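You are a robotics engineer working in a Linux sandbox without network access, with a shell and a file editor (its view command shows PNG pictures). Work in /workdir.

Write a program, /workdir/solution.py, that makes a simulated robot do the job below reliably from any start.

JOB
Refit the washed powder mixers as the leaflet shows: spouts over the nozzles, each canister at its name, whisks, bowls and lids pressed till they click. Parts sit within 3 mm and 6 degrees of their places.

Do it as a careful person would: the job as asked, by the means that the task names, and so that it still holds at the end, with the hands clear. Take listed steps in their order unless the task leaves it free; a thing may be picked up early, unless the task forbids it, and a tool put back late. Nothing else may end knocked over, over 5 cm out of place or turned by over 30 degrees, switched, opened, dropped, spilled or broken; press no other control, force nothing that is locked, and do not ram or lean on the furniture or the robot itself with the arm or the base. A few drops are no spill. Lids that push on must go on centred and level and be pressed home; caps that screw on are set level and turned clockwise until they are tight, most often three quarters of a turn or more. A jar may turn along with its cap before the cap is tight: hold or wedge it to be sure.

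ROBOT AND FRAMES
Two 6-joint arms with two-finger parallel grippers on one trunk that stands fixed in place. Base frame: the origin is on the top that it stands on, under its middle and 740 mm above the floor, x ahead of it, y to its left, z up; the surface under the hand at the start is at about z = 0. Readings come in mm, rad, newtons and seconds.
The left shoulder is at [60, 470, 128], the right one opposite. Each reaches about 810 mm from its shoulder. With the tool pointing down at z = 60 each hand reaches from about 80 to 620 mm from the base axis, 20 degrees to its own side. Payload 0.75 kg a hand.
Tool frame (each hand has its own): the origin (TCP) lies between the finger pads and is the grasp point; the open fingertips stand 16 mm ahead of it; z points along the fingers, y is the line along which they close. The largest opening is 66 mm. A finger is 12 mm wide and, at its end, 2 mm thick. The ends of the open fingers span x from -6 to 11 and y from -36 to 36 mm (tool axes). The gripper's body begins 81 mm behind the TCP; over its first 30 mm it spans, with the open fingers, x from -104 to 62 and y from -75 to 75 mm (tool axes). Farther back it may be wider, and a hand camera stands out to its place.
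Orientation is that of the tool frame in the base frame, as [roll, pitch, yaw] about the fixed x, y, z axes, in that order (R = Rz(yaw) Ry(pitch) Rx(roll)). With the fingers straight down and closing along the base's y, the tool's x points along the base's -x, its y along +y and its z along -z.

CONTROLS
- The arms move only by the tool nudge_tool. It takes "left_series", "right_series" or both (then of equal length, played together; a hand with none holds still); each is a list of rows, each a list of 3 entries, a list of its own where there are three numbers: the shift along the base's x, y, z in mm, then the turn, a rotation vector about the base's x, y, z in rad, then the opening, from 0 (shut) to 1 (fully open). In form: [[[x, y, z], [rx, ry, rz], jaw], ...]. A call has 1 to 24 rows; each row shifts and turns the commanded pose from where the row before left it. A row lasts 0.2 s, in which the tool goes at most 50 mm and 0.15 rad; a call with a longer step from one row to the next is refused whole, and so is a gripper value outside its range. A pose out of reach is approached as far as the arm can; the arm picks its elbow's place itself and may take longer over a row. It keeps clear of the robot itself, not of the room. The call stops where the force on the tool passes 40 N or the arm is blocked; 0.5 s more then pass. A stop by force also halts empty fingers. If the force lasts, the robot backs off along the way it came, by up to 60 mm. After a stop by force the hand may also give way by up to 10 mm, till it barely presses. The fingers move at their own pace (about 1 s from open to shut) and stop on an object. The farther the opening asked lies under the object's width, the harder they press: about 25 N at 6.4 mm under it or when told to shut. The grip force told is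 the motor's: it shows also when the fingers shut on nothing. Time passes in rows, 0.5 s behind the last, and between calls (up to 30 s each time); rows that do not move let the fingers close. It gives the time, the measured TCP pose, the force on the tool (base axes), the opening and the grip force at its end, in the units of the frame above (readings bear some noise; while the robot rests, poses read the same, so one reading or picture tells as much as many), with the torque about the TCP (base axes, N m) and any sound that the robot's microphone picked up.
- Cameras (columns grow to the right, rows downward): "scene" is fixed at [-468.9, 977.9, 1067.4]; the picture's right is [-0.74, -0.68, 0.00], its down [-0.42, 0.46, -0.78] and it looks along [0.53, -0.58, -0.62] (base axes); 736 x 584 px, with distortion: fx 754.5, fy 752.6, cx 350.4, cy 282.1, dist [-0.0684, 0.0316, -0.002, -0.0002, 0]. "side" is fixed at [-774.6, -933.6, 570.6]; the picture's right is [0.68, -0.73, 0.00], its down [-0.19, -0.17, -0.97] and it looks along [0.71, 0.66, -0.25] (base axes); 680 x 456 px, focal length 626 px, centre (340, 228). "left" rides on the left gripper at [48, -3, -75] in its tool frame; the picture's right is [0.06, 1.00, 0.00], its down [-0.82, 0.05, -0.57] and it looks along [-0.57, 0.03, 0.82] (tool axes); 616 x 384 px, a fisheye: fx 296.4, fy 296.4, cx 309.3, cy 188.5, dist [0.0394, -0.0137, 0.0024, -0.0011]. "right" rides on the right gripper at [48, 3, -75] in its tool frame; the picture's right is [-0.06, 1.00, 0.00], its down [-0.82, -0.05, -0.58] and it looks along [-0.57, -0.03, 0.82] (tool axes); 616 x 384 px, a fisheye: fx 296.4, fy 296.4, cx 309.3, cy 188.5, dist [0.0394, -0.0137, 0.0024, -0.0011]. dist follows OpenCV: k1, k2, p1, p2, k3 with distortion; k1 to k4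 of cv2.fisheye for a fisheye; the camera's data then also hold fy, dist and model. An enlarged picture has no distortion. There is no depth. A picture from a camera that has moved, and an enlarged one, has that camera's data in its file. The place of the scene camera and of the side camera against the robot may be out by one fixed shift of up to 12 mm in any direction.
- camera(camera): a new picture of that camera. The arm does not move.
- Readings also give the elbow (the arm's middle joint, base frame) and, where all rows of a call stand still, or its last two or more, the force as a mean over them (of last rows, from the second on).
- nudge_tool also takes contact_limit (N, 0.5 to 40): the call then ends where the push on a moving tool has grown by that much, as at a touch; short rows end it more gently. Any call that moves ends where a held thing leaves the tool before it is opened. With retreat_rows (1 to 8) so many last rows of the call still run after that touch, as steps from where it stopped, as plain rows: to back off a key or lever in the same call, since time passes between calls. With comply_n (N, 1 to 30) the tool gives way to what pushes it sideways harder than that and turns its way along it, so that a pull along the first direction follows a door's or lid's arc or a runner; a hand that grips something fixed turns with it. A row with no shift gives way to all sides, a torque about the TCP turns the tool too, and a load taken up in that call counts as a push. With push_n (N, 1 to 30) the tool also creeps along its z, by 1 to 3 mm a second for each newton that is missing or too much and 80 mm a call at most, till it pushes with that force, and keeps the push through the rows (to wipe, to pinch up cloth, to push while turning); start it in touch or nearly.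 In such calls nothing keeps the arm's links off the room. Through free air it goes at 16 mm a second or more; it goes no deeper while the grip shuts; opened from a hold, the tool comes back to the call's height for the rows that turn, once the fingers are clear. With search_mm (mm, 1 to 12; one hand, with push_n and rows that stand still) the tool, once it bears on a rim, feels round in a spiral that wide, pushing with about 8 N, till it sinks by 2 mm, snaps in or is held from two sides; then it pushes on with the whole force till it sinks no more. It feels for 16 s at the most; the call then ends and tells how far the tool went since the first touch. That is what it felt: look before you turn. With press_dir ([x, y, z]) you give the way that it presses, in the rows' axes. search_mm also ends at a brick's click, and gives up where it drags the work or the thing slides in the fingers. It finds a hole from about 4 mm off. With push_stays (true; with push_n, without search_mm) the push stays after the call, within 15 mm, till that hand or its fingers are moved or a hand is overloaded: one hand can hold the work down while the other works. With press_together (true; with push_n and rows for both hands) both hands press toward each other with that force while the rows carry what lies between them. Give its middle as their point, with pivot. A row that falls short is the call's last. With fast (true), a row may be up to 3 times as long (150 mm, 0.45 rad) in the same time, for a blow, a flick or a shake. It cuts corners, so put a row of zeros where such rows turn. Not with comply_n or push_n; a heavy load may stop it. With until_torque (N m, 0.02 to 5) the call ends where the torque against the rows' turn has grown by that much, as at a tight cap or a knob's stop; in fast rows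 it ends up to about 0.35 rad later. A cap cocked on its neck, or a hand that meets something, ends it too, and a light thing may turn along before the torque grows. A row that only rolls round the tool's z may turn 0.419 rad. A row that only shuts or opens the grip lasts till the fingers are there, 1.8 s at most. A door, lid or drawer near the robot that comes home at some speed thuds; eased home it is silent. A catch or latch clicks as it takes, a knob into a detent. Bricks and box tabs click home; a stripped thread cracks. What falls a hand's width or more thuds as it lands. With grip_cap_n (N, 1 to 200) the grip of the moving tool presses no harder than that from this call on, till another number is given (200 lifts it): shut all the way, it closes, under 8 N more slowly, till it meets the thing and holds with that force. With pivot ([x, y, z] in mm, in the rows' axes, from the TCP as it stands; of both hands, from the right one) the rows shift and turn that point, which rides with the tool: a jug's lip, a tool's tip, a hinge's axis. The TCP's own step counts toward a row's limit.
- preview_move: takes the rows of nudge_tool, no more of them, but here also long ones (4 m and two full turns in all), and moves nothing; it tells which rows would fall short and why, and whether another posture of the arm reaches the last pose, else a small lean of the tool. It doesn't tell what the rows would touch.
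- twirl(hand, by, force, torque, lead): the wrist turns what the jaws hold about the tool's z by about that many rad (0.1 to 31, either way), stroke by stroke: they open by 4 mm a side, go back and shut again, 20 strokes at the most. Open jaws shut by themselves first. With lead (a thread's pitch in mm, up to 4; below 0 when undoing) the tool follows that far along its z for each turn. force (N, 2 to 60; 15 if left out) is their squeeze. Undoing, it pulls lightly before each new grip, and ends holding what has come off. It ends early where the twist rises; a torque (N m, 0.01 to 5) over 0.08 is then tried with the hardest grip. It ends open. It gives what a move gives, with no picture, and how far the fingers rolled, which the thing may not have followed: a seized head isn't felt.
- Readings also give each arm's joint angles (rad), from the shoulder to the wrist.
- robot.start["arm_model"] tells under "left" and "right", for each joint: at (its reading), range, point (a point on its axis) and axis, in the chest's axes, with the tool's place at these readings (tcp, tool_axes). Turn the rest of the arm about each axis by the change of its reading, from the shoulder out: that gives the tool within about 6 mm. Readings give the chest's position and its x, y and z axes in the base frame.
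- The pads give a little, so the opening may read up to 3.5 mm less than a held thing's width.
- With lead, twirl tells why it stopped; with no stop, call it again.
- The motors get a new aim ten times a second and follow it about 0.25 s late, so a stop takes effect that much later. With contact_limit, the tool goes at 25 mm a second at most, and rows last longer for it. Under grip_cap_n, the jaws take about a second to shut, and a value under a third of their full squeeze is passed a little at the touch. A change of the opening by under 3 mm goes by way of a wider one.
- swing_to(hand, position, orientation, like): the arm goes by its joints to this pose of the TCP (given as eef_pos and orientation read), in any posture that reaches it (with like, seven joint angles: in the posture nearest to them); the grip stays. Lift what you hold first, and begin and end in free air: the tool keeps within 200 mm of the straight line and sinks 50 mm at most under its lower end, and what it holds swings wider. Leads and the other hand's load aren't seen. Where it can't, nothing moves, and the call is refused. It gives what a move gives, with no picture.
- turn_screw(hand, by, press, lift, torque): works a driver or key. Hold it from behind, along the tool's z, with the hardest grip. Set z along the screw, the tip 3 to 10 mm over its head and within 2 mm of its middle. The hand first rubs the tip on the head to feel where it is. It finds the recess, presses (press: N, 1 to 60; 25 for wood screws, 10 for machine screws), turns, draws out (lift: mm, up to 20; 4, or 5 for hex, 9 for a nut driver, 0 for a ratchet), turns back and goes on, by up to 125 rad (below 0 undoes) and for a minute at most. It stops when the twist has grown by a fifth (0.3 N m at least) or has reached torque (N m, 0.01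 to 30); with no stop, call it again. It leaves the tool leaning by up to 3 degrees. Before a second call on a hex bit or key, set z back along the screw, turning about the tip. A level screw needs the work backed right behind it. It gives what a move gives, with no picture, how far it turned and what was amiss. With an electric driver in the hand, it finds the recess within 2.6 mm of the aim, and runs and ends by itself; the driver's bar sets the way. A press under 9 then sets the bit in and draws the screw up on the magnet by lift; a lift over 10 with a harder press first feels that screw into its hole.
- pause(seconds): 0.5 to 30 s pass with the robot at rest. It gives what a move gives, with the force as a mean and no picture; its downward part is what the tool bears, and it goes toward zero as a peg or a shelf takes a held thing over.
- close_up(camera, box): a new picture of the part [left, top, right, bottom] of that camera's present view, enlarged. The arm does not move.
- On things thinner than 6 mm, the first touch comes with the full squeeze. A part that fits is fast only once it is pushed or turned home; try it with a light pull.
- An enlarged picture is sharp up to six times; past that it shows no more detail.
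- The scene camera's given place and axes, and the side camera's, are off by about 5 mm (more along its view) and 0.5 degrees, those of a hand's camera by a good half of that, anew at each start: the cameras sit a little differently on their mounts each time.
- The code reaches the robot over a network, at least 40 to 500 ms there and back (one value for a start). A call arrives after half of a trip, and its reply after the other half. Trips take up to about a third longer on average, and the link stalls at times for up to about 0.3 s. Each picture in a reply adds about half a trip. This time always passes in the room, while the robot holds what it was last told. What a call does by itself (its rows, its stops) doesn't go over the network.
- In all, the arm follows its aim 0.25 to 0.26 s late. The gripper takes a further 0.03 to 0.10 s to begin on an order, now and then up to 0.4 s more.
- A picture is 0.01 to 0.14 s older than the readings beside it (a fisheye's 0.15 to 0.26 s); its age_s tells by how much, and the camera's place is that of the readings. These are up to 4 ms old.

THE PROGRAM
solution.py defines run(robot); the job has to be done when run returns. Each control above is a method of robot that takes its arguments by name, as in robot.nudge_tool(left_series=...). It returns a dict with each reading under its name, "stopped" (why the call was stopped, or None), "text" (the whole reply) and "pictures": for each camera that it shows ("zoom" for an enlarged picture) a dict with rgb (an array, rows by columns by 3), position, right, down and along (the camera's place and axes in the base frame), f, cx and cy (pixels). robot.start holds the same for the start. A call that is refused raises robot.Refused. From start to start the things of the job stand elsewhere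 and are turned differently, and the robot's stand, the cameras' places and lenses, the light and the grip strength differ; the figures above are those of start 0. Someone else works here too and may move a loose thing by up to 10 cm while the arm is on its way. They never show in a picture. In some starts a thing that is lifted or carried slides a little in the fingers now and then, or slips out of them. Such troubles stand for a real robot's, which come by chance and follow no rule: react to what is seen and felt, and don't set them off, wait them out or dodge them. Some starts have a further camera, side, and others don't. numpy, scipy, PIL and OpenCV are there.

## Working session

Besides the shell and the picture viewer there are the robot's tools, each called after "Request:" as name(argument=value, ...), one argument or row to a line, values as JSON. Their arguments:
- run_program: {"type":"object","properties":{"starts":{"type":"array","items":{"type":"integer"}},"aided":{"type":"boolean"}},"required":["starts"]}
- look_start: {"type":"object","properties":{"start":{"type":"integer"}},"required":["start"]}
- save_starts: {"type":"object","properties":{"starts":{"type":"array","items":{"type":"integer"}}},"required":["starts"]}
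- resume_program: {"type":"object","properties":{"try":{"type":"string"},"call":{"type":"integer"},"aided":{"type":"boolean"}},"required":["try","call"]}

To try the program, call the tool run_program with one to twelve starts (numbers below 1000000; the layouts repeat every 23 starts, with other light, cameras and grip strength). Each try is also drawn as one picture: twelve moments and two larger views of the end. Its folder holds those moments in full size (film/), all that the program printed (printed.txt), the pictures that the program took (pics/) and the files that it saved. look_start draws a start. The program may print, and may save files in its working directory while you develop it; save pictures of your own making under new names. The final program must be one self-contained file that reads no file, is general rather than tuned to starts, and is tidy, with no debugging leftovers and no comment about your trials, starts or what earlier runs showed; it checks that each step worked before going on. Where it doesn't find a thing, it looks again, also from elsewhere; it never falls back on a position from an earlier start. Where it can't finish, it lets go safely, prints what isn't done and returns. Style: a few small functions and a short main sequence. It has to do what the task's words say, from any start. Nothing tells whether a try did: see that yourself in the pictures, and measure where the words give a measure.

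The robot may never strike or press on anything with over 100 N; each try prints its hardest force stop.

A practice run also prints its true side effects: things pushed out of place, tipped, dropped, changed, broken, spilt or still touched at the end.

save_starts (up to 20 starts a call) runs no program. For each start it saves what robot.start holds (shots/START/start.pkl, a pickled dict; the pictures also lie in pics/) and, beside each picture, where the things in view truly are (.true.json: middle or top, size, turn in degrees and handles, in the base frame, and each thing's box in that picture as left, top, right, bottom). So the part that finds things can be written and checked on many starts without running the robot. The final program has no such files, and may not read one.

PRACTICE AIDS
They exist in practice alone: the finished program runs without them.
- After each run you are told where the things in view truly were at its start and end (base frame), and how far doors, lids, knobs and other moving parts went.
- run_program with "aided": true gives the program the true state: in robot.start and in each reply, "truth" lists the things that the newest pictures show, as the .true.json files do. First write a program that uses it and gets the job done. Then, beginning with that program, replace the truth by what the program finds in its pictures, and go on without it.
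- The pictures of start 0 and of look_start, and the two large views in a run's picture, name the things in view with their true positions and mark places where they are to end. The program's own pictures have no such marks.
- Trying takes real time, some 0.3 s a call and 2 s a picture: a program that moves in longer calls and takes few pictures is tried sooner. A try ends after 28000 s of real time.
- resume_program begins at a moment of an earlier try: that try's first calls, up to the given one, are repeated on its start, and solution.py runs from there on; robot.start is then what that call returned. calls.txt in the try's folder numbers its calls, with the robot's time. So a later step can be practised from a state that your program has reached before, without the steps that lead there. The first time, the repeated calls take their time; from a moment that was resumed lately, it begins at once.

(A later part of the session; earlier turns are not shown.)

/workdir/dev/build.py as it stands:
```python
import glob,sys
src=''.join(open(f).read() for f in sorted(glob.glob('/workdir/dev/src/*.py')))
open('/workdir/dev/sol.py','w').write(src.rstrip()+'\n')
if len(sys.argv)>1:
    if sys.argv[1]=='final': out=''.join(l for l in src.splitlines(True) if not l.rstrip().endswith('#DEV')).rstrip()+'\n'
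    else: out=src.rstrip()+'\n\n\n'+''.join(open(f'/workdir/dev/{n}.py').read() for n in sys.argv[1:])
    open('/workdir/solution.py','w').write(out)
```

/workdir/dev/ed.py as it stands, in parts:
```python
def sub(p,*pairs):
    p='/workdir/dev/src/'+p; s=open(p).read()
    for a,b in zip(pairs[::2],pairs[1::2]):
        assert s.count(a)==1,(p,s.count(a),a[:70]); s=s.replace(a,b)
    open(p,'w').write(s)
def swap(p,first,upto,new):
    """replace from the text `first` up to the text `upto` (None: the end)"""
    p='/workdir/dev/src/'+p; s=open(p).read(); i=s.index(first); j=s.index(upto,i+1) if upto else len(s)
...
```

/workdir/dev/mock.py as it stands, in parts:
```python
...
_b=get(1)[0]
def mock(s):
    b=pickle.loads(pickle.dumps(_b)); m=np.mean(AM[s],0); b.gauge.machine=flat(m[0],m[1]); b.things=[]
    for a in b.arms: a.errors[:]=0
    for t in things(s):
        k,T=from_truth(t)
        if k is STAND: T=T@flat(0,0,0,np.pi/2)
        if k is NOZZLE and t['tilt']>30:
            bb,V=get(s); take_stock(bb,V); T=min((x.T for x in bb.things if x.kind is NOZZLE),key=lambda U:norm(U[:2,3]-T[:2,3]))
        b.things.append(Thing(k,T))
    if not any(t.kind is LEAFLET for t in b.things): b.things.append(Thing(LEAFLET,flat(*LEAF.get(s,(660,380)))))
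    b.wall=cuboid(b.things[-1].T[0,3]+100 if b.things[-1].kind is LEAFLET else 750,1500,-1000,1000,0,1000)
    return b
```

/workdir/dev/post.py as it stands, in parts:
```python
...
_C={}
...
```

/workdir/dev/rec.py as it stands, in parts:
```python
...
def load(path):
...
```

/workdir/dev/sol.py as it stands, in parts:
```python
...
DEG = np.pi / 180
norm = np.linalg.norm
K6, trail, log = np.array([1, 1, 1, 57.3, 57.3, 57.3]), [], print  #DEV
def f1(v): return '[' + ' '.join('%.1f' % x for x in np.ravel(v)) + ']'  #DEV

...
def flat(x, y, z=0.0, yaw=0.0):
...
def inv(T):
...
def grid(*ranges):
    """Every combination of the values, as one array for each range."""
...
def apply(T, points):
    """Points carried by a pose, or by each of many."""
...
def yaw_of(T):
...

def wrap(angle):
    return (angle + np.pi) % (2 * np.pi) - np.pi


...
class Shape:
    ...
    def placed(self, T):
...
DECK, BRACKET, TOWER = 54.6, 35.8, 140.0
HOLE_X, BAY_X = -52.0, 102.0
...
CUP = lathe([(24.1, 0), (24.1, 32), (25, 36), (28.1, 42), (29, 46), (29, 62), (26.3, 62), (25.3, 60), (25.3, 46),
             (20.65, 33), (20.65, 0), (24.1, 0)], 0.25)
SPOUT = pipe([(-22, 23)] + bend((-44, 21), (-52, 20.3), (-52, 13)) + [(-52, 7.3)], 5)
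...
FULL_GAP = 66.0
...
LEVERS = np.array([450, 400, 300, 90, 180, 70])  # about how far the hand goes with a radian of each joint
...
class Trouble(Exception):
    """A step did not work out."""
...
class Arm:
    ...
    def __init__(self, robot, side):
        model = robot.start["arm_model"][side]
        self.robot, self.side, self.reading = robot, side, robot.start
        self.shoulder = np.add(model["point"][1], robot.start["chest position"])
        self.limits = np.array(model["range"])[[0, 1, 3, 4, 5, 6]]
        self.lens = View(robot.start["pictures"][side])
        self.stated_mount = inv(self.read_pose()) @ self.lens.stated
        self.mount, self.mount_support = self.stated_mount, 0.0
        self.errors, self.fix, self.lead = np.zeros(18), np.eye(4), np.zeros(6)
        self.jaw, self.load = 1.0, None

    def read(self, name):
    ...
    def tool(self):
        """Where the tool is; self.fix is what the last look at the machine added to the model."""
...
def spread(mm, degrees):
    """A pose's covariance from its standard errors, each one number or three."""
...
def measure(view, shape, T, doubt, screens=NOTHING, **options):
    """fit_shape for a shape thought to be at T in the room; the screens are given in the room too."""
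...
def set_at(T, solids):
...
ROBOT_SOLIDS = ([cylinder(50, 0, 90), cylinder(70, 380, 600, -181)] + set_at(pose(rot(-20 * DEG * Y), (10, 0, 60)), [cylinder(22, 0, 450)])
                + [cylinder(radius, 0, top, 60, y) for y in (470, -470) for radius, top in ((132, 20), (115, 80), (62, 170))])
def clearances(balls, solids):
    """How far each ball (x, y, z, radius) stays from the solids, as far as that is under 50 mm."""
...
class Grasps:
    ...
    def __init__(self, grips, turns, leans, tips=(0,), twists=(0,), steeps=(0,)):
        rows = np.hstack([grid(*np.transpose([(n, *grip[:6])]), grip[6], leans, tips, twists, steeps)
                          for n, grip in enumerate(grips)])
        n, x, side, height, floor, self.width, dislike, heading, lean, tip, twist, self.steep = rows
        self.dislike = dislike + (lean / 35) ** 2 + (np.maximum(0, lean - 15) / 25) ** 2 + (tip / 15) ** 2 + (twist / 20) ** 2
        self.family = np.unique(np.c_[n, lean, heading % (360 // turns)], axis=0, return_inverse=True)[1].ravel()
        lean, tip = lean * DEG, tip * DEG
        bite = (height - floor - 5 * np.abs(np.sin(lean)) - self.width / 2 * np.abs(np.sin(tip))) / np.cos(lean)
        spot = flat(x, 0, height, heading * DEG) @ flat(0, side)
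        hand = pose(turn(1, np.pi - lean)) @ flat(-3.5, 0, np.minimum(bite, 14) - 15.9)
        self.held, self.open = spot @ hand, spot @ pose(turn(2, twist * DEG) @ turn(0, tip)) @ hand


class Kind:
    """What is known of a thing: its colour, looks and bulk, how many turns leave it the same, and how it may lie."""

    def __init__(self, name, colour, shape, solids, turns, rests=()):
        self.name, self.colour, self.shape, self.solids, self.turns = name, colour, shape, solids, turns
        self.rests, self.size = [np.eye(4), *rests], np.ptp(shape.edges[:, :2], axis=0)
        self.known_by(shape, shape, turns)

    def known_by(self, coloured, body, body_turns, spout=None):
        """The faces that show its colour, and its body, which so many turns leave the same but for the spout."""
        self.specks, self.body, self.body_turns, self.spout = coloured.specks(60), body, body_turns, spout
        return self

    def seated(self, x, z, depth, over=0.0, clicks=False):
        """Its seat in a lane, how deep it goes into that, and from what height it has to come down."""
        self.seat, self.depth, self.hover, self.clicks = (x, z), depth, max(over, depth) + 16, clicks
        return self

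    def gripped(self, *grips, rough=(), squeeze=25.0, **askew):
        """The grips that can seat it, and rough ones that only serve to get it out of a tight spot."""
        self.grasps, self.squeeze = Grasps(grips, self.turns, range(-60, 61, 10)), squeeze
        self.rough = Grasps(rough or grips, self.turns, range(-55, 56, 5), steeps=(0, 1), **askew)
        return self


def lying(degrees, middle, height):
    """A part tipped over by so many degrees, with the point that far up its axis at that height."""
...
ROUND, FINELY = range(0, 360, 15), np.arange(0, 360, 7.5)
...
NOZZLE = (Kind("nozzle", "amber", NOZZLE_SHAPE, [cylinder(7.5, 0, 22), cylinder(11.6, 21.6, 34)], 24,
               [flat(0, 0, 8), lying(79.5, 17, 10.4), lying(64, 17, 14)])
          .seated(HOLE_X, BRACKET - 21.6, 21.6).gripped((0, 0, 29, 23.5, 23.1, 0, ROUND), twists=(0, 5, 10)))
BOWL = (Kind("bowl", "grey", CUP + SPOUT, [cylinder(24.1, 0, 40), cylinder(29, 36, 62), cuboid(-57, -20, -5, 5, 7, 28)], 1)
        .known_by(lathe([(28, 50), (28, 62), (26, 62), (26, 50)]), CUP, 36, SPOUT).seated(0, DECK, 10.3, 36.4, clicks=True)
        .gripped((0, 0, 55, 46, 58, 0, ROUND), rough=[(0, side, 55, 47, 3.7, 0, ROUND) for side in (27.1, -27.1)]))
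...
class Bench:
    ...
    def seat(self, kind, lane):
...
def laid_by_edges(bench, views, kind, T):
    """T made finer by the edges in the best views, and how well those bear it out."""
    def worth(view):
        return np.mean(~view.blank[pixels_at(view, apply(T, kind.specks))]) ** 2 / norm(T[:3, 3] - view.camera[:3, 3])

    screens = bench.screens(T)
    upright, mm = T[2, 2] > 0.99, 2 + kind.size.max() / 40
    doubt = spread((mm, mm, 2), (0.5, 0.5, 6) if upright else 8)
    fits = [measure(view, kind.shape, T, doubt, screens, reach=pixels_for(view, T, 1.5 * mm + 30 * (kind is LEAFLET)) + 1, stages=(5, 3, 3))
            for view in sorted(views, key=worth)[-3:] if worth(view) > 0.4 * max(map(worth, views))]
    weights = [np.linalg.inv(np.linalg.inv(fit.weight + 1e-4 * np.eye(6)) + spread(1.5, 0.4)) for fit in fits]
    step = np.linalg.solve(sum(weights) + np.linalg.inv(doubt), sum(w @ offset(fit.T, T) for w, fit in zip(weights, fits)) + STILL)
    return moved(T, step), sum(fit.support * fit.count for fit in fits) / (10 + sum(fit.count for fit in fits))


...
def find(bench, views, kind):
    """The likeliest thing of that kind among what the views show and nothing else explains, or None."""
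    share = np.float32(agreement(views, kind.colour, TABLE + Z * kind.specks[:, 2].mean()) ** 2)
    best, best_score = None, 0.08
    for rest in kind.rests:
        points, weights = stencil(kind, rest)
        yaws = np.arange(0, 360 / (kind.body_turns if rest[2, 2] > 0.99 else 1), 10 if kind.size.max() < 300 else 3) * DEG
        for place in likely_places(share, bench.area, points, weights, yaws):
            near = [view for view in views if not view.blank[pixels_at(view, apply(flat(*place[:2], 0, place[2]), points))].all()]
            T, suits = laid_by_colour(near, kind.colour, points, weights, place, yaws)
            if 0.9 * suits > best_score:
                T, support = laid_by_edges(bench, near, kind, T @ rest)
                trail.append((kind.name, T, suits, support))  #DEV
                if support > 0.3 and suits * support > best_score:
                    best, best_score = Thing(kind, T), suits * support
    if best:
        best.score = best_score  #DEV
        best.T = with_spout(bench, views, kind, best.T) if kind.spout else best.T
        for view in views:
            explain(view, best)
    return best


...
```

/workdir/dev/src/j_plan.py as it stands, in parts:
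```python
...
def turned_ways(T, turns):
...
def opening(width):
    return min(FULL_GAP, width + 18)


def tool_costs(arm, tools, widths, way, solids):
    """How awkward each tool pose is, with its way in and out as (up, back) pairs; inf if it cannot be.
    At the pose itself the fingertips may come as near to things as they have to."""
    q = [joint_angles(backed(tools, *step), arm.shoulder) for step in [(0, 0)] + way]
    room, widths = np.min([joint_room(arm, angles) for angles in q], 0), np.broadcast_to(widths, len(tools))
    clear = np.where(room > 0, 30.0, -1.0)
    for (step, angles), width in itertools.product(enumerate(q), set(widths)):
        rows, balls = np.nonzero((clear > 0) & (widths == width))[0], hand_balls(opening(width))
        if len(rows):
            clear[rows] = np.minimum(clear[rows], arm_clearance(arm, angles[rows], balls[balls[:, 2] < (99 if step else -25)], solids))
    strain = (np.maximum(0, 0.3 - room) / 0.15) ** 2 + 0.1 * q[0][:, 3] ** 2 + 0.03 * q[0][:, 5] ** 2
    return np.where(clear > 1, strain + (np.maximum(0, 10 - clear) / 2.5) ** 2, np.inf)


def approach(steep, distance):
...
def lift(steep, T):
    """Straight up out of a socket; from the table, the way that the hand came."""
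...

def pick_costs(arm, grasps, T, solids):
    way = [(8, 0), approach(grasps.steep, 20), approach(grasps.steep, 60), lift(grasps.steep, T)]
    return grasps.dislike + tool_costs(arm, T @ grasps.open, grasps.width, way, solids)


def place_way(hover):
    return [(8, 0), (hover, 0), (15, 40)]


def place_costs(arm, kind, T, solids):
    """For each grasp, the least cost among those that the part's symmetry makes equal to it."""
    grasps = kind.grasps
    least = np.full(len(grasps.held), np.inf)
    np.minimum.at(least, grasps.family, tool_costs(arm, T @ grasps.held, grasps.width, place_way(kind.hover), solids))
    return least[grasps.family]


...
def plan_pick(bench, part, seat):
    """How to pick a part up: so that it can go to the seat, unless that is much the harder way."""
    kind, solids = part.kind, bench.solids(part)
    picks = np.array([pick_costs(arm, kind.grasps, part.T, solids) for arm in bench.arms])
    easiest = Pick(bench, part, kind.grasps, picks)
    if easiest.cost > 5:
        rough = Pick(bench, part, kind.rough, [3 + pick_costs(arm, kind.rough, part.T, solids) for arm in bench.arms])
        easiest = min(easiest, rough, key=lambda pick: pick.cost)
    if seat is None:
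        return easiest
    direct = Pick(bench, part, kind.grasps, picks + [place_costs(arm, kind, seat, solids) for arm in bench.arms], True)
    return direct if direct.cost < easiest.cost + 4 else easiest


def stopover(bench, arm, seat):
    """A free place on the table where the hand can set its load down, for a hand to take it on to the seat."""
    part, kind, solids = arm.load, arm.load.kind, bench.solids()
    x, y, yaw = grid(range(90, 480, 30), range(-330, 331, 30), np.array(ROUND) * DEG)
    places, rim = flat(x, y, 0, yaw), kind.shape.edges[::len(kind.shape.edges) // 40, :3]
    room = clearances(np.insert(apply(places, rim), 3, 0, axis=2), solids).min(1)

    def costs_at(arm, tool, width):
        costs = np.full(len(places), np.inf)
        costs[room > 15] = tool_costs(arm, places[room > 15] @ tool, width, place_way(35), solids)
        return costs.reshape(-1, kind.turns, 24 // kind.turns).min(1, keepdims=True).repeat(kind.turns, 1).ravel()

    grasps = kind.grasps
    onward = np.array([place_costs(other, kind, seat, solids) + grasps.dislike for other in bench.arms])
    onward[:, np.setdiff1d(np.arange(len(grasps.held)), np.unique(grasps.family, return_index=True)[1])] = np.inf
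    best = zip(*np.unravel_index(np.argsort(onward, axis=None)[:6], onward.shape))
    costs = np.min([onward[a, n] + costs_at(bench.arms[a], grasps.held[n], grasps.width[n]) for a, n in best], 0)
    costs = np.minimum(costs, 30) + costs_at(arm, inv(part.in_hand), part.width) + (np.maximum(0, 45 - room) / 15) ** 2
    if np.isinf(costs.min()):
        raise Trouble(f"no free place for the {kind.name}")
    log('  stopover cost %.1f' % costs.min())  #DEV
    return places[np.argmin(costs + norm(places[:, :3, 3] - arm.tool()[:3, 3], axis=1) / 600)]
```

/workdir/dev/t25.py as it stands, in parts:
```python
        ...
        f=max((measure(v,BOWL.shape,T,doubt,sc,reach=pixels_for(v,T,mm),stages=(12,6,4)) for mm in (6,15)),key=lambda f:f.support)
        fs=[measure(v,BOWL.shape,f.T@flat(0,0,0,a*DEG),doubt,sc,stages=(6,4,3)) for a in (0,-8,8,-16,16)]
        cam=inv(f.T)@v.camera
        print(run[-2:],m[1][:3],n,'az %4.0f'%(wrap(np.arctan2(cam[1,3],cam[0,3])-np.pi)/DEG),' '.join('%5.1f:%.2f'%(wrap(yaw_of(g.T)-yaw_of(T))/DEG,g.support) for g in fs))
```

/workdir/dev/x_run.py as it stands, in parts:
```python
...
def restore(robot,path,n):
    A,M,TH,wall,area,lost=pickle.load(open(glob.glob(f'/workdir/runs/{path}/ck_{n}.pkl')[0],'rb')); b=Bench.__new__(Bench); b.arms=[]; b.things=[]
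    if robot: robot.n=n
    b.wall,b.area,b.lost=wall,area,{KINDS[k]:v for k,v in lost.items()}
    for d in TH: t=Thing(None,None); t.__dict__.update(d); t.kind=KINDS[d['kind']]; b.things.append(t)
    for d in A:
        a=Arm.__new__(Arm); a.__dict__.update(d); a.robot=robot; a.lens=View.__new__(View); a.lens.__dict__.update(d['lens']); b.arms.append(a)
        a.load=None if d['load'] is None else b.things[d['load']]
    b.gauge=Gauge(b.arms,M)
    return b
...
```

```bash
cd /workdir; export OMP_NUM_THREADS=1 OPENBLAS_NUM_THREADS=1; python3 - <<'E'
s=open('dev/t25.py').read()
s=s.replace("fs=[measure(v,BOWL.shape,f.T@flat(0,0,0,a*DEG),doubt,sc,stages=(6,4,3)) for a in (0,-8,8,-16,16)]",
"fs=[measure(v,SPOUT,f.T@flat(0,0,0,a*DEG),spread(.2,(.3,.3,5)),sc+CUP.placed(f.T),stages=(6,4,3)) for a in (0,-7,7,-14,14)]\n        fs.sort(key=lambda g:-g.support); fs=[g for i,g in enumerate(fs) if all(abs(wrap(yaw_of(g.T)-yaw_of(h.T)))>.04 for h in fs[:i])][:2]")
s=s.replace("'%5.1f:%.2f'%(wrap(yaw_of(g.T)-yaw_of(T))/DEG,g.support)","'%5.1f:%.2f/%d'%(wrap(yaw_of(g.T)-yaw_of(T))/DEG,g.support,g.count)")
open('dev/t26.py','w').write(s)
E
python3 dev/t26.py | paste - -
```

```text
24 see 262 az   -5  -0.3:0.95/36 -13.4:0.16/40	24 see 264 az    1  -0.2:0.94/25 -13.7:0.22/25
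24 CHE 284 az    0   0.2:0.94/40 -13.9:0.32/42	24 see 286 az   16  -0.9:0.89/17   3.5:0.26/17
24 see 288 az   14  -1.0:0.93/23 -14.3:0.15/29	24 CHE 305 az   12   0.6:0.85/44 -14.4:0.38/42
25 see 236 az    4  -0.4:0.98/20   5.3:0.27/21	25 see 238 az   -2  -0.2:0.98/27   5.6:0.16/28
25 CHE 254 az   -2  -0.3:0.94/40  14.8:0.33/42	25 see 256 az   31  -2.4:0.80/40   4.5:0.30/40
25 see 258 az   36  -2.5:0.87/34 -14.1:0.26/34	25 CHE 282 az   50   0.7:0.76/36 -15.5:0.51/34
27 see 206 az   -2  -0.6:0.93/36  -9.4:0.21/40	27 see 208 az   -6  -0.5:0.89/33  -8.7:0.14/35
27 CHE 227 az   -5   0.1:0.95/40   4.6:0.35/43	27 see 230 az   48  -0.3:0.81/39 -13.4:0.32/39
27 see 232 az   58  -0.2:0.80/36 -12.1:0.46/33	27 CHE 249 az   52  -0.2:0.71/38 -11.9:0.41/37
29 see 213 az   -1   0.1:0.94/39 -12.5:0.13/44	29 see 215 az   -5   0.1:0.92/37 -13.5:0.13/41
29 CHE 238 az    0  -0.1:0.94/40  15.0:0.36/39	29 see 240 az -155   0.7:0.83/20  14.8:0.26/17
29 see 242 az -153  -0.4:0.00/0  -7.4:0.00/0	29 see 259 az    3  -0.8:0.86/42  -7.8:0.13/46
29 see 262 az    5  -0.6:0.97/39   6.6:0.14/40	29 CHE 281 az   -1  -0.1:0.92/42   4.5:0.29/45
31 see 214 az    5  -0.9:0.99/32  -9.5:0.19/31	31 see 216 az   -7  -0.7:0.97/27 -14.4:0.21/28
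31 CHE 234 az   -6   0.4:0.96/40  14.7:0.34/42	31 see 236 az   31  -0.1:0.90/20   6.4:0.45/18
31 see 238 az   27  -0.1:0.91/25   5.8:0.33/22	31 CHE 256 az   26 -13.5:0.25/14   0.0:0.00/0
39 see 290 az  -12  -0.4:0.93/37  11.9:0.14/41	39 see 292 az   -6  -0.2:0.92/37 -14.0:0.17/41
39 CHE 314 az   -2   0.1:0.94/40  13.4:0.30/42	39 see 316 az   99   0.3:0.90/32 -12.4:0.35/29
39 see 318 az  101   0.2:0.86/25   6.3:0.44/31	39 see 334 az   -3   5.1:0.82/44  -4.1:0.27/40
39 see 336 az    2   5.0:0.92/31  -2.4:0.21/29	39 CHE 360 az   -5  13.1:0.73/43   1.4:0.44/42
42 see 194 az    5  -0.8:0.97/36  -8.6:0.16/41	42 see 196 az   -5  -0.8:0.99/31  -7.9:0.18/30
42 CHE 212 az   -0   0.9:0.97/40   6.2:0.35/40	42 see 214 az   15  -0.8:0.00/0  -7.8:0.00/0
42 see 217 az   11  -0.9:0.97/21 -14.1:0.17/24	42 CHE 240 az   13   0.6:0.00/0  -6.4:0.00/0
44 see 211 az  159   4.8:0.13/12   9.9:0.10/15	44 see 213 az  156  -0.7:0.00/0  -7.7:0.00/0
44 CHE 233 az  159   7.1:0.25/17   1.7:0.08/14	44 see 235 az  135   0.5:0.83/27 -11.4:0.32/23
44 see 237 az  146  -0.3:0.00/0  -7.3:0.00/0	44 see 255 az    3  -0.4:0.77/42   4.4:0.24/42
44 see 258 az    4  -0.2:0.93/42   6.7:0.14/42	44 CHE 280 az   -4   0.6:0.93/40 -15.3:0.31/40
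45 see 199 az    4  -1.8:0.99/30 -15.1:0.14/30	45 see 201 az   -2  -1.8:0.88/39   3.4:0.09/43
45 CHE 217 az    0   0.0:0.96/40   5.4:0.36/41	45 see 219 az   28  -2.7:0.85/39   4.5:0.24/40
45 see 221 az   30  -2.7:0.87/33 -14.0:0.30/33	45 CHE 246 az   35  -0.2:0.90/36 -15.6:0.55/36
49 see 201 az   -7  -9.1:0.94/35   2.3:0.32/38	49 see 203 az   -7  -9.1:0.95/29   2.9:0.25/28
49 CHE 226 az  -10  17.2:0.42/43  -3.1:0.39/40	49 see 228 az -154   0.8:0.86/23  12.7:0.43/23
49 see 230 az -157  -0.8:0.00/0  -7.8:0.00/0	49 see 245 az    7   0.4:0.92/45  13.3:0.14/45
49 see 248 az    7   0.5:0.93/45  14.3:0.13/45	49 CHE 272 az    6  -0.0:0.87/45   5.8:0.34/42
```

```bash
cd /workdir; for k in bowl steam matcha cocoa lid; do echo $k; grep -h "CHECK $k" runs/022_start*/log.txt runs/021*/log.txt | sed -E 's/.*CHECK [a-z ]+ [0-9]+ //; s/sup //g' | cut -c1-90 | head -22; done
```

```text
bowl
0.77 [-0.6 0.2 -0.7 0.1 0.7 0.2] 0.78 [-0.7 0.2 -0.9 0.1 0.8 0.2]
0.72 [-0.2 0.3 -0.3 0.8 -0.0 0.9] 0.72 [-0.2 0.4 -0.4 0.9 0.0 1.0]
0.77 [-0.3 0.2 -0.7 -0.0 0.3 -0.4] 0.77 [-0.3 0.2 -0.9 -0.0 0.3 -0.4]
0.83 [0.3 -0.1 -0.3 -0.1 -0.8 1.0] 0.83 [0.3 -0.1 -0.3 -0.1 -0.8 1.1]
0.76 [-0.5 0.5 -0.6 0.4 0.6 0.3] 0.76 [-0.6 0.6 -0.7 0.5 0.6 0.4]
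0.76 [0.2 1.2 -0.2 1.7 -0.9 0.4] 0.78 [0.5 2.1 -0.3 2.6 -1.2 1.2]
0.76 [-0.6 0.1 -0.7 0.0 0.6 -0.0] 0.74 [-0.6 0.3 -0.7 0.2 0.6 0.1]
0.79 [-0.4 0.1 -1.0 0.2 0.5 0.2] 0.79 [-0.4 0.2 -1.1 0.3 0.6 0.3]
0.78 [-0.4 0.2 -1.0 0.1 0.6 0.3] 0.79 [-0.4 0.4 -1.1 0.3 0.6 0.5]
0.71 [-0.2 0.2 -0.3 0.4 0.1 0.1] 0.71 [-0.2 0.2 -0.2 0.4 0.1 0.2]
0.79 [-0.4 0.2 -1.0 0.2 0.6 -0.0] 0.79 [-0.6 0.2 -1.1 0.1 0.8 -0.1]
0.69 [-0.4 -0.2 -0.7 -0.0 0.5 1.3] 0.69 [-0.5 -0.2 -0.8 -0.1 0.6 1.3]
0.81 [-0.3 0.0 -1.1 0.1 0.5 0.6] 0.81 [-0.3 0.1 -1.2 0.2 0.5 0.6]
0.71 [-0.1 0.1 -0.3 0.0 -0.0 0.3] 0.70 [0.0 0.1 -0.2 0.0 -0.1 3.0]
0.74 [-0.4 0.3 -1.5 0.3 0.2 -2.5] 0.74 [-0.6 0.2 -1.9 0.1 0.4 -2.9]
0.77 [-0.6 -0.0 -0.8 0.1 0.7 0.5] 0.77 [-0.6 -0.0 -0.9 0.1 0.7 0.5]
0.79 [-0.5 0.1 -0.9 -0.0 0.7 0.2] 0.79 [-0.5 0.1 -1.0 -0.0 0.7 0.2]
0.86 [0.3 0.0 -1.4 -0.0 -0.3 -0.1] 0.86 [0.3 0.1 -1.6 0.1 -0.4 -0.0]
0.69 [-0.4 -0.1 -0.9 -0.3 0.5 2.6] 0.65 [-0.7 0.5 -0.5 0.4 0.8 3.1]
0.71 [-0.2 0.2 -0.4 0.5 0.2 0.1] 0.70 [-0.3 0.3 -0.3 0.6 0.2 0.1]
0.78 [-0.4 0.1 -1.0 -0.1 0.5 -0.3] 0.78 [-0.5 0.4 -1.1 0.3 0.6 -0.0]
0.81 [-0.5 0.1 -1.1 0.3 0.7 0.4] 0.82 [-0.4 0.1 -1.3 0.2 0.6 0.4]
steam
0.73 [0.1 0.5 0.1 0.5 0.1 -0.1] 0.72 [0.5 0.5 -0.1 0.5 -0.7 2.0]
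0.67 [-0.0 -0.6 0.0 -0.8 0.7 -0.1] 0.68 [0.0 -0.6 0.0 -0.9 0.6 -1.8]
0.81 [0.3 -0.6 0.9 0.0 0.1 -0.1] 0.82 [0.1 -0.6 1.0 -0.0 0.5 -0.3]
0.73 [-0.3 0.9 0.8 0.7 1.2 -0.2] 0.74 [-0.5 1.1 1.0 1.0 1.4 -0.1]
0.78 [0.5 -0.2 0.8 -0.2 -0.8 -0.1] 0.78 [0.5 -0.2 0.8 -0.3 -0.9 1.0]
0.77 [0.2 0.2 0.5 -0.6 -1.6 0.0] 0.77 [0.3 0.1 0.5 -0.7 -1.9 2.0]
0.78 [-0.8 0.2 0.8 -0.4 -1.2 0.2] 0.78 [-0.8 0.2 0.9 -0.5 -1.5 -0.1]
0.73 [-0.3 0.1 0.4 0.1 0.6 0.0] 0.72 [-0.1 0.2 0.5 0.6 -0.6 -0.6]
0.80 [0.1 -0.1 0.7 -0.3 -0.5 0.2] 0.80 [0.1 -0.1 0.8 -0.4 -0.5 -1.5]
0.74 [-0.9 -0.3 0.5 -0.0 1.1 0.1] 0.75 [-0.9 -0.4 0.6 -0.2 1.3 1.4]
0.78 [-0.8 -0.1 0.7 -0.6 -0.2 0.1] 0.78 [-0.8 0.0 0.9 -0.2 -0.8 0.7]
0.73 [-0.3 0.6 0.3 0.2 0.1 -0.1] 0.74 [-0.5 0.9 0.6 1.1 0.3 -1.4]
0.78 [0.1 0.5 0.7 -0.5 -0.8 0.4] 0.78 [0.1 0.5 0.8 -0.4 -0.9 1.2]
0.77 [0.5 -1.0 0.6 0.3 -0.9 0.1] 0.78 [0.5 -1.0 0.6 0.1 -1.0 0.7]
0.77 [0.0 0.6 0.7 -0.5 -0.2 -0.4] 0.77 [0.0 0.6 0.8 -0.5 -0.4 -1.6]
0.70 [-0.4 0.4 0.5 0.4 1.0 -0.1] 0.70 [-0.5 0.4 0.6 0.5 1.0 2.1]
0.80 [-0.1 -0.3 0.9 -0.4 -0.8 0.2] 0.80 [-0.1 -0.4 1.0 -0.6 -0.9 0.3]
0.77 [-0.4 -0.1 0.6 -0.7 -1.4 0.4] 0.77 [-0.4 -0.1 0.7 -0.9 -1.4 1.0]
0.73 [0.0 0.6 0.6 -0.6 -0.9 -0.2] 0.73 [-0.0 0.6 0.7 -0.6 -1.0 -2.0]
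0.80 [0.1 0.3 0.1 -0.0 0.6 0.0] 0.80 [-0.1 0.5 0.4 0.5 1.1 1.2]
0.79 [-0.6 -0.0 0.9 -0.7 -0.9 0.5] 0.79 [-0.6 -0.1 1.0 -0.9 -1.2 2.5]
0.72 [-0.2 -0.6 0.2 -0.2 0.4 0.0] 0.66 [1.3 0.4 -0.9 2.9 -3.3 -0.7]
matcha
0.85 [0.2 -0.3 -1.4 0.0 0.2 0.4] 0.85 [0.2 -0.3 -1.4 0.0 0.2 0.4]
0.83 [-0.5 -0.4 -1.2 -0.1 0.1 -0.1] 0.83 [-0.5 -0.4 -1.2 -0.1 0.1 -0.1]
0.71 [1.0 0.3 -0.9 0.0 0.3 -0.6] 0.72 [1.1 0.3 -0.9 0.0 0.3 -0.6]
0.73 [0.8 -0.3 -1.4 0.0 0.0 -0.7] 0.73 [0.9 -0.3 -1.5 0.0 -0.0 -0.7]
0.74 [0.7 0.1 -1.7 -0.2 -0.1 -0.1] 0.74 [0.8 0.1 -1.8 -0.2 -0.2 -0.1]
0.16 [0.3 -0.1 0.1 0.1 0.3 0.1] 0.17 [3.9 0.6 -3.0 6.2 3.3 1.1]
0.69 [1.4 0.1 -1.2 0.0 0.3 -0.3] 0.69 [1.5 0.1 -1.3 0.0 0.3 -0.3]
0.77 [0.7 -0.0 -1.1 0.0 -0.1 -0.3] 0.77 [0.8 -0.0 -1.1 0.0 -0.1 -0.3]
0.77 [0.6 -0.1 -1.6 -0.2 -0.2 0.3] 0.77 [0.7 -0.1 -1.6 -0.2 -0.2 0.3]
cocoa
0.72 [-0.7 0.3 -1.1 0.3 0.2 -0.2] 0.59 [2.3 -0.4 -5.5 -0.9 -1.0 -0.3]
0.76 [0.2 0.1 -0.4 0.1 0.0 -0.1] 0.76 [0.2 0.1 -0.4 0.1 -0.0 -0.1]
0.77 [1.3 0.2 -1.5 0.2 0.4 -0.2] 0.78 [1.3 0.2 -1.5 0.2 0.4 -0.2]
0.81 [1.6 -0.5 -1.3 -0.0 -0.0 0.1] 0.82 [1.6 -0.5 -1.3 -0.0 -0.1 0.1]
0.80 [0.6 0.1 -1.4 0.4 0.0 0.0] 0.80 [0.6 0.1 -1.4 0.4 0.0 0.0]
0.75 [0.1 -0.9 -1.6 0.0 -0.1 -0.0] 0.76 [0.1 -0.9 -1.7 0.0 -0.1 -0.0]
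0.44 [0.7 -0.5 0.3 0.8 2.3 1.6] 0.39 [3.5 -1.7 -3.1 1.0 3.0 1.1]
0.83 [0.5 0.1 -1.9 -0.0 0.3 -0.0] 0.83 [0.6 0.1 -2.0 -0.0 0.3 -0.0]
lid
0.88 [1.4 -0.5 -0.4 -0.5 0.1 0.3] 0.88 [1.5 -0.6 -0.7 -0.6 -0.2 0.4]
0.91 [-0.0 0.3 -1.1 0.8 0.7 -0.3] 0.91 [-0.0 0.3 -1.2 1.0 0.7 -0.3]
0.84 [0.5 1.0 0.9 -0.4 -1.7 0.0] 0.84 [0.4 1.1 1.0 -0.4 -1.8 0.1]
0.89 [-0.1 -1.7 -0.4 -0.1 0.3 0.4] 0.90 [-0.1 -1.8 -0.5 -0.0 0.2 0.5]
0.87 [-0.9 0.8 0.6 -0.4 -0.1 -0.1] 0.87 [-1.3 0.8 1.0 -0.4 -0.1 -0.1]
0.85 [0.2 -1.5 -0.7 -0.3 0.5 0.1] 0.86 [0.2 -1.7 -1.2 -0.7 -0.1 0.3]
0.90 [0.7 0.2 -2.0 0.6 0.7 -0.0] 0.88 [0.7 0.3 -2.4 1.8 0.3 0.2]
0.92 [1.3 0.7 -0.8 -0.5 0.3 -0.2] 0.93 [1.3 0.7 -0.9 -0.5 0.4 -0.2]
0.91 [0.1 -0.8 -1.5 -1.0 0.1 -0.2] 0.92 [0.1 -0.7 -1.7 -0.9 0.1 -0.2]
0.86 [0.3 1.7 0.3 -0.8 -0.1 -0.0] 0.86 [0.3 1.7 0.3 -0.8 -0.1 -0.0]
0.87 [1.1 -0.8 -0.4 -0.3 1.0 -0.2] 0.87 [1.5 -0.6 -2.0 -0.4 -0.7 -0.4]
0.84 [-1.1 0.0 0.2 -1.1 0.3 0.1] 0.85 [-1.5 -0.0 0.5 -1.2 0.3 0.1]
0.86 [0.8 0.3 -1.5 1.0 -1.1 -0.3] 0.86 [1.0 0.4 -2.1 2.0 -1.7 -0.0]
0.89 [0.3 -0.7 -0.9 -1.0 -0.2 -0.5] 0.89 [0.4 -0.7 -1.0 -1.1 -0.2 -0.5]
```

```bash
cd /workdir; cat dev/ed.py; PYTHONPATH=$PYTHONPATH:dev python3 - <<'E'
from ed import *
sub('e_arm','self.jaw, self.load = 1.0, None','self.jaw, self.load, self.shunned = 1.0, None, []')
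sub('i_kinds',' + (tip / 15) ** 2 + (twist / 20) ** 2',' + (twist / 20) ** 2',
 'def gripped(self, *grips, rough=(), squeeze=25.0, **askew):','def gripped(self, *grips, rough=(), squeeze=25.0, lean=55, **askew):',
 'range(-55, 56, 5), steeps','range(-lean, lean + 1, 5), steeps',
 '[flat(0, 0, 8), lying(79.5, 17, 10.4), lying(64, 17, 14)])','[lying(79.5, 17, 10.4), flat(0, 0, 8), lying(64, 17, 14)])',
 '.seated(HOLE_X, BRACKET - 21.6, 21.6).gripped((0, 0, 29, 23.5, 23.1, 0, ROUND), twists=(0, 5, 10)))',
 '.seated(HOLE_X, BRACKET - 21.6, 21.6)\n          .gripped((0, 0, 29, 23.5, 23.1, 0, ROUND), rough=[(0, 0, 28, 21.5, 23.1, 0, FINELY)], lean=75))',
 '"""What is known of a thing: its colour, looks and bulk, how many turns leave it the same, and how it may lie."""',
 '"""What is known of a thing: its colour, looks and bulk, how many turns leave it the same, and how it may rest\n    if not upright on the table (first of all, lying there)."""')
sub('j_plan','return min(FULL_GAP, width + 18)','return np.minimum(FULL_GAP, width + 18)',
 '''    return np.where(clear > 1, strain +''','''    strain += (tools[:, 2, 3] < 60) * (tools[:, 2, 1] / 0.26) ** 2
    for bad in arm.shunned:
        strain += 4 * np.exp(-(norm((np.array(q) - bad) * LEVERS, axis=2).min(0) / 80) ** 2)
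    return np.where(clear > 1, strain +''',
 'for arm in bench.arms])\n    easiest = Pick','for arm in bench.arms])\n    easiest = Pick',
 'pick_costs(arm, kind.grasps, part.T, solids)','pick_costs(arm, kind.grasps, part, solids)',
 'pick_costs(arm, kind.rough, part.T, solids)','pick_costs(arm, kind.rough, part, solids)',
 '''    return least[grasps.family]''','''    return least[grasps.family] + 5 * (kind is BOWL) * (grasps.held[:, 0, 0] > -0.2)''',
 '''"""For each grasp, the least cost among those that the part's symmetry makes equal to it."""''',
 '''"""For each grasp, the least cost among those that the part's symmetry makes equal to it.
    A bowl is best held with its spout toward the camera."""''')
swap('j_plan','def pick_costs','def place_way','''def pick_costs(arm, grasps, part, solids):
    tools = part.T @ grasps.open
    way = [(8, 0), approach(grasps.steep, 20), approach(grasps.steep, 60), lift(grasps.steep, part.T)]
    tips = apply(tools, [(-1.2, 0, 15.9), (9, 0, 15.9)])[..., 2].min(1) - np.abs(tools[:, 2, 1]) * opening(grasps.width) / 2
    ground = apply(part.T, part.kind.shape.edges[:, :3])[:, 2].min()
    return np.where(tips > ground - 0.5, grasps.dislike + tool_costs(arm, tools, grasps.width, way, solids), np.inf)


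''')
s=open('dev/src/j_plan.py').read()
s=s[:s.index('def stopover')]+'''def stopover_costs(bench, arm, seat, places):
    """For each place (24 headings at each spot), what it costs to set the load down there and take it on to the seat."""
    part, kind, grasps, solids = arm.load, arm.load.kind, arm.load.kind.grasps, bench.solids()
    rim = kind.shape.edges[::len(kind.shape.edges) // 40, :3]
    room = clearances(np.insert(apply(places, rim), 3, 0, axis=2), solids).min(1)
    alike = kind.turns if upright(places[0]) else 1

    def from_above(tool):
        return min(turned_ways(np.eye(4), kind.turns) @ tool, key=lambda way: (places[0] @ way)[2, 2])

    def costs_at(arm, tool, width):
        costs = np.full(len(places), np.inf)
        costs[room > 15] = tool_costs(arm, places[room > 15] @ from_above(tool), width, place_way(35), solids)
        return costs.reshape(-1, alike, 24 // alike).min(1, keepdims=True).repeat(alike, 1).ravel()

    onward = np.array([place_costs(other, kind, seat, solids) + grasps.dislike for other in bench.arms])
    handy = [n for n in np.unique(grasps.family, return_index=True)[1] if (places[0] @ from_above(grasps.held[n]))[2, 2] < -0.6]
    best = sorted(itertools.product((0, 1), handy), key=lambda pair: onward[pair])[:6]
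    costs = np.min([onward[a, n] + costs_at(bench.arms[a], grasps.held[n], grasps.width[n]) for a, n in best], 0)
    return np.minimum(costs, 30) + costs_at(arm, inv(part.in_hand), part.width) + (np.maximum(0, 45 - room) / 15) ** 2


def stopover(bench, arm, seat):
    """A free place on the table where the hand can set its load down, upright if it may be."""
    x, y, yaw = grid(range(90, 480, 30), range(-330, 331, 30), np.array(ROUND) * DEG)
    for rest in arm.load.kind.rests[:2]:
        places = flat(x, y, 0, yaw) @ rest
        costs = stopover_costs(bench, arm, seat, places)
        log('  stopover cost %.1f' % costs.min())  #DEV
        if np.isfinite(costs.min()):
            return places[np.argmin(costs + norm(places[:, :3, 3] - arm.tool()[:3, 3], axis=1) / 600)]
    raise Trouble(f"no free place for the {arm.load.kind.name}")
'''
open('dev/src/j_plan.py','w').write(s)
sub('a_geom','def wrap(angle):','def upright(T):\n    return T[2, 2] > 0.99\n\n\ndef wrap(angle):')
sub('l_find','''    upright, mm = T[2, 2] > 0.99, 2 + kind.size.max() / 40
    doubt = spread((mm, mm, 2), (0.5, 0.5, 6) if upright else 8)''','''    mm = 2 + kind.size.max() / 40
    doubt = spread((mm, mm, 2), (0.5, 0.5, 6) if upright(T) else 8)''','if rest[2, 2] > 0.99 else 1','if upright(rest) else 1')
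E
python3 dev/build.py x_run; export OMP_NUM_THREADS=1 OPENBLAS_NUM_THREADS=1;(timeout 560 python3 -u dev/t9.py 1,3,6,8,13,19,21 > /tmp/t9a.txt 2>&1 &) ; timeout 560 python3 -u dev/t9.py 16,9,10,11,22,14,0; sleep 10; cat /tmp/t9a.txt
```

```text
def sub(p,*pairs):
    p='/workdir/dev/src/'+p; s=open(p).read()
    for a,b in zip(pairs[::2],pairs[1::2]):
        assert s.count(a)==1,(p,s.count(a),a[:70]); s=s.replace(a,b)
    open(p,'w').write(s)
def swap(p,first,upto,new):
    """replace from the text `first` up to the text `upto` (None: the end)"""
    p='/workdir/dev/src/'+p; s=open(p).read(); i=s.index(first); j=s.index(upto,i+1) if upto else len(s)
    open(p,'w').write(s[:i]+new+s[j:])
1 5s |se l0 l1 |wh l0 l6(R20 s0) 0.1 >(150,120) r0 |no r6 r0 |bo r0 r0 |st l0 r1 |ma r2 |co l0 0.2 >(150,0) r0 |li l4 r5
3 9s |se l0 r0 |wh l0 r0 |no l1 r0 |bo r0 0.0 >(180,-60) l0 r0 |st l0 r10(R30 s0) 0.0 >(420,-330) r0 |ma r0 1.0 >(150,-150) l1 |co l0 1.1 >(150,120) r1 |li l2 r2
6 8s |se l0 l1 |wh l0 r0 |no l0 r0 |bo r0 0.0 >(150,-60) l0 r0 |st l0 l4(R0 s1) 0.0 >(390,270) l0 |ma r0 0.5 >(150,-150) l0 |co l2 |li l1 r4
8 9s |se l0 l9(R10 s1) 0.2 >(120,120) r0 |wh l0 l0 |no l0 r0 |bo r3 r0 |st l0 r0 |ma r0 1.0 >(150,-150) l1 |co l0 1.1 >(150,120) r1 |li l1 r9(R32 s0) 1.5 >(330,-330) r1Traceback (most recent call last):
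  File "<stdin>", line 2, in <module>
  File "/workdir/dev/ed.py", line 2, in sub
    p='/workdir/dev/src/'+p; s=open(p).read()
                               ~~~~^^^
FileNotFoundError: [Errno 2] No such file or directory: '/workdir/dev/src/e_arm'
Traceback (most recent call last):
  File "/workdir/dev/t9.py", line 15, in <module>
    p.in_hand=inv(pk.held); p.width=pk.width; pk.arm.load=p; p.T=stopover(b,pk.arm,b.seat(k,y)); p.in_hand=None; pk.arm.load=None; out.append('>(%.0f,%.0f)'%tuple(p.T[:2,3]))
                                                                 ~~~~~~~~^^^^^^^^^^^^^^^^^^^^^^
  File "/workdir/dev/sol.py", line 1079, in stopover
    raise Trouble(f"no free place for the {kind.name}")
sol.Trouble: no free place for the nozzle
```

```bash
cd /workdir; pkill -f t9.py; sed -i "s#p='/workdir/dev/src/'+p;#p='/workdir/dev/src/'+p.replace('.py','')+'.py';#" dev/ed.py; cat > /tmp/e1.py <<'E'
from ed import *
sub('e_arm','self.jaw, self.load = 1.0, None','self.jaw, self.load, self.shunned = 1.0, None, []')
sub('i_kinds',' + (tip / 15) ** 2 + (twist / 20) ** 2',' + (twist / 20) ** 2',
 'def gripped(self, *grips, rough=(), squeeze=25.0, **askew):','def gripped(self, *grips, rough=(), squeeze=25.0, lean=55, **askew):',
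 'range(-55, 56, 5), steeps','range(-lean, lean + 1, 5), steeps',
 '[flat(0, 0, 8), lying(79.5, 17, 10.4), lying(64, 17, 14)])','[lying(79.5, 17, 10.4), flat(0, 0, 8), lying(64, 17, 14)])',
 '.seated(HOLE_X, BRACKET - 21.6, 21.6).gripped((0, 0, 29, 23.5, 23.1, 0, ROUND), twists=(0, 5, 10)))',
 '.seated(HOLE_X, BRACKET - 21.6, 21.6)\n          .gripped((0, 0, 29, 23.5, 23.1, 0, ROUND), rough=[(0, 0, 28, 21.5, 23.1, 0, FINELY)], lean=75))',
 '"""What is known of a thing: its colour, looks and bulk, how many turns leave it the same, and how it may lie."""',
 '"""What is known of a thing: its colour, looks and bulk, how many turns leave it the same, and how it may rest\n    if not upright on the table (first of all, lying there)."""')
sub('j_plan','return min(FULL_GAP, width + 18)','return np.minimum(FULL_GAP, width + 18)',
 '''    return np.where(clear > 1, strain +''','''    strain += (tools[:, 2, 3] < 60) * (tools[:, 2, 1] / 0.26) ** 2
    for bad in arm.shunned:
        strain += 4 * np.exp(-(norm((np.array(q) - bad) * LEVERS, axis=2).min(0) / 80) ** 2)
    return np.where(clear > 1, strain +''',
 'pick_costs(arm, kind.grasps, part.T, solids)','pick_costs(arm, kind.grasps, part, solids)',
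 'pick_costs(arm, kind.rough, part.T, solids)','pick_costs(arm, kind.rough, part, solids)',
 '''    return least[grasps.family]''','''    return least[grasps.family] + 5 * (kind is BOWL) * (grasps.held[:, 0, 0] > -0.2)''',
 '''"""For each grasp, the least cost among those that the part's symmetry makes equal to it."""''',
 '''"""For each grasp, the least cost among those that the part's symmetry makes equal to it.
    A bowl is best held with its spout toward the camera."""''')
swap('j_plan','def pick_costs','def place_way','''def pick_costs(arm, grasps, part, solids):
    tools = part.T @ grasps.open
    way = [(8, 0), approach(grasps.steep, 20), approach(grasps.steep, 60), lift(grasps.steep, part.T)]
    tips = apply(tools, [(-1.2, 0, 15.9), (9, 0, 15.9)])[..., 2].min(1) - np.abs(tools[:, 2, 1]) * opening(grasps.width) / 2
    ground = apply(part.T, part.kind.shape.edges[:, :3])[:, 2].min()
    return np.where(tips > ground - 0.5, grasps.dislike + tool_costs(arm, tools, grasps.width, way, solids), np.inf)


''')
swap('j_plan','def stopover',None,'''def stopover_costs(bench, arm, seat, places):
    """For each place (24 headings at each spot), what it costs to set the load down there and take it on to the seat."""
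    part, kind, grasps, solids = arm.load, arm.load.kind, arm.load.kind.grasps, bench.solids()
    rim = kind.shape.edges[::len(kind.shape.edges) // 40, :3]
    room = clearances(np.insert(apply(places, rim), 3, 0, axis=2), solids).min(1)
    alike = kind.turns if upright(places[0]) else 1

    def from_above(tool):
        return min(turned_ways(np.eye(4), kind.turns) @ tool, key=lambda way: (places[0] @ way)[2, 2])

    def costs_at(arm, tool, width):
        costs = np.full(len(places), np.inf)
        costs[room > 15] = tool_costs(arm, places[room > 15] @ from_above(tool), width, place_way(35), solids)
        return costs.reshape(-1, alike, 24 // alike).min(1, keepdims=True).repeat(alike, 1).ravel()

    onward = np.array([place_costs(other, kind, seat, solids) + grasps.dislike for other in bench.arms])
    handy = [n for n in np.unique(grasps.family, return_index=True)[1] if (places[0] @ from_above(grasps.held[n]))[2, 2] < -0.6]
    best = sorted(itertools.product((0, 1), handy), key=lambda pair: onward[pair])[:6]
    costs = np.min([onward[a, n] + costs_at(bench.arms[a], grasps.held[n], grasps.width[n]) for a, n in best], 0)
    return np.minimum(costs, 30) + costs_at(arm, inv(part.in_hand), part.width) + (np.maximum(0, 45 - room) / 15) ** 2


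def stopover(bench, arm, seat):
    """A free place on the table where the hand can set its load down, upright if it may be."""
    x, y, yaw = grid(range(90, 480, 30), range(-330, 331, 30), np.array(ROUND) * DEG)
    for rest in arm.load.kind.rests[:2]:
        places = flat(x, y, 0, yaw) @ rest
        costs = stopover_costs(bench, arm, seat, places)
        log('  stopover cost %.1f' % costs.min())  #DEV
        if np.isfinite(costs.min()):
            return places[np.argmin(costs + norm(places[:, :3, 3] - arm.tool()[:3, 3], axis=1) / 600)]
    raise Trouble(f"no free place for the {arm.load.kind.name}")
''')
sub('a_geom','def wrap(angle):','def upright(T):\n    return T[2, 2] > 0.99\n\n\ndef wrap(angle):')
sub('l_find','''    upright, mm = T[2, 2] > 0.99, 2 + kind.size.max() / 40
    doubt = spread((mm, mm, 2), (0.5, 0.5, 6) if upright else 8)''','''    mm = 2 + kind.size.max() / 40
    doubt = spread((mm, mm, 2), (0.5, 0.5, 6) if upright(T) else 8)''','if rest[2, 2] > 0.99 else 1','if upright(rest) else 1')
E
PYTHONPATH=$PYTHONPATH:dev python3 /tmp/e1.py && sed -i 's/for a in b.arms: a.errors\[:\]=0/for a in b.arms: a.errors[:]=0; a.shunned=[]/' dev/mock.py && sed -i 's/a.__dict__.update(d); a.robot=robot;/a.__dict__.update(d); a.shunned=[]; a.robot=robot;/' dev/x_run.py && python3 dev/build.py x_run && export OMP_NUM_THREADS=1 OPENBLAS_NUM_THREADS=1 && { (timeout 560 python3 -u dev/t9.py 1,3,6,8,13,19,21 > /tmp/t9a.txt 2>&1 &) ; timeout 560 python3 -u dev/t9.py 16,9,10,11,22,14,0; sleep 20; cat /tmp/t9a.txt; }
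```

```text
16 9s |se l0 r0 |wh l0 l0 |no l1 linf inf 1.1 >(398,344) l1 |bo r0 0.0 >(150,-60) l0 r0 |st l0 l7 |ma r0 0.5 >(120,-120) l0 |co l2 |li l1 r3
9 4s |se l0 r0 |wh l0 r0 |no r0 r0 |bo r0 r0 |st l0 r5 |ma r0 1.0 >(120,-60) l1 |co l0 1.1 >(150,120) r1 |li l2 r1
10 3s |se l0 r0 |wh l0 r0 |no r0 r0 |bo r0 r0 |st l3 l1 |ma r1 |co l0 0.2 >(150,90) r0 |li l3 r0
11 9s |se l0 r0 |wh l0 r0 |no r0 r0 |bo r0 0.0 >(180,-60) l0 r0 |st l0 l0 |ma r4 |co l0 1.1 >(150,120) r1 |li l2 r2
22 6s |se l0 l0 |wh l0 l0 |no r0 r13 |bo r1 r0 |st l0 l0 |ma r0 1.5 >(90,-180) l1 |co l0 0.7 >(120,150) r0 |li l1 l4 1.1 >(150,180) r1
14 4s |se l0 l0 |wh l0 l7 |no l0 r0 |bo r0 0.0 >(120,-60) l0 r0 |st l0 l0 |ma r0 0.4 >(120,0) l0 |co l2 |li l0 r2
0 7s |se l0 l0 |wh l0 l0 |no l0 r0 |bo r0 0.0 >(150,-60) l0 r0 |st l0 r0 |ma r0 0.1 >(120,-120) l0 |co l2 |li l1 r0 3.0 >(300,-330) r3
1 5s |se l0 l1 |wh l0 l6(R20 s0) 0.1 >(150,120) r0 |no r6 r0 |bo r0 r0 |st l0 r1 |ma r2 |co l0 0.2 >(150,0) r0 |li l4 r5
3 12s |se l0 r0 |wh l0 r0 |no l2 r0 |bo r0 0.0 >(180,-60) l0 r0 |st l0 r9(R30 s0) 0.0 >(420,-330) r0 |ma r0 1.0 >(150,-150) l1 |co l0 1.1 >(150,120) r1 |li l2 r2
6 9s |se l0 l1 |wh l0 r0 |no l0 r0 |bo r0 0.0 >(150,-60) l0 r0 |st l0 l4(R0 s1) 0.0 >(390,270) l0 |ma r0 0.5 >(150,-150) l0 |co l2 |li l1 r4
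8 8s |se l0 l9(R10 s1) 0.2 >(120,120) r0 |wh l0 l0 |no l0 r0 |bo r3 r0 |st l0 r0 |ma r0 1.0 >(150,-150) l1 |co l0 1.1 >(150,120) r1 |li l1 r9(R32 s0) 1.5 >(330,-330) r1
13 8s |se l0 r0 |wh l7(R20 s0) 0.1 >(360,270) l0 l0 |no l0 r0 |bo r0 0.1 >(120,-60) l0 r0 |st l0 l0 |ma r0 0.2 >(90,-90) l0 |co l2 |li l0 r3
19 7s |se l0 l0 |wh l0 r0 |no r0 r0 |bo r1 r0 |st l0 r6(R20 s1) 0.0 >(390,-300) r0 |ma r0 1.0 >(150,-150) l1 |co l0 1.1 >(150,120) r1 |li l1 r2
21 5s |se l0 r1 |wh l3(R10 s1) 0.1 >(300,330) l0 r0 |no l0 r0 |bo l2 r0 |st l0 l1 |ma r0 0.1 >(90,-120) l0 |co l1 |li l1 r2
```

```bash
cd /workdir; export OMP_NUM_THREADS=1 OPENBLAS_NUM_THREADS=1; cat > dev/t27.py <<'E'
from mock import *
import sol; sol.log=lambda *a:None
b=mock(16)
for t in b.things:
    if norm(t.T[:2,3]-[233,-276])<190: print(t.kind.name,f1(t.T[:3,3]),f1(t.T[:3,2]),'%.0f'%(yaw_of(t.T)/DEG))
p=min((t for t in b.things if t.kind is NOZZLE),key=lambda t:t.T[1,3]); g=NOZZLE.rough; arm=b.arms[1]
tools=p.T@g.open
for name,solids in (('all',b.solids(p)),('none',[]),('robot',ROBOT_SOLIDS)):
    c=pick_costs(arm,g,p,solids); i=np.argsort(c)[:3]; print(name,np.isfinite(c).sum(),c[i],tools[i,:3,2],g.steep[i])
c=pick_costs(arm,g,p,[]); ok=np.flatnonzero(np.isfinite(c))
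for t in b.things:
    if t is not p:
        cc=pick_costs(arm,g,p,set_at(t.T,t.kind.solids)); 
        if np.isfinite(cc).sum()<len(ok): print(t.kind.name,f1(t.T[:3,3]),np.isfinite(cc).sum(),cc.min())
E
python3 dev/t27.py
```

```text
matcha canister [311.5 -350.0 0.0] [0.0 0.0 1.0] 89
nozzle [231.9 -259.6 7.1] [0.2 -1.0 0.1] -93
nozzle stand [224.0 -205.0 0.0] [0.0 0.0 1.0] 104
all 0 [inf inf inf] [[-0.06  0.33  0.94]
 [-0.06  0.33  0.94]
 [-0.08  0.41  0.91]] [0. 1. 0.]
none 166 [1.34 1.34 1.61] [[-0.2   0.74 -0.64]
 [-0.2   0.74 -0.64]
 [-0.19  0.68 -0.7 ]] [1. 0. 1.]
robot 166 [1.34 1.34 1.61] [[-0.2   0.74 -0.64]
 [-0.2   0.74 -0.64]
 [-0.19  0.68 -0.7 ]] [1. 0. 1.]
matcha canister [311.5 -350.0 0.0] 0 inf
```

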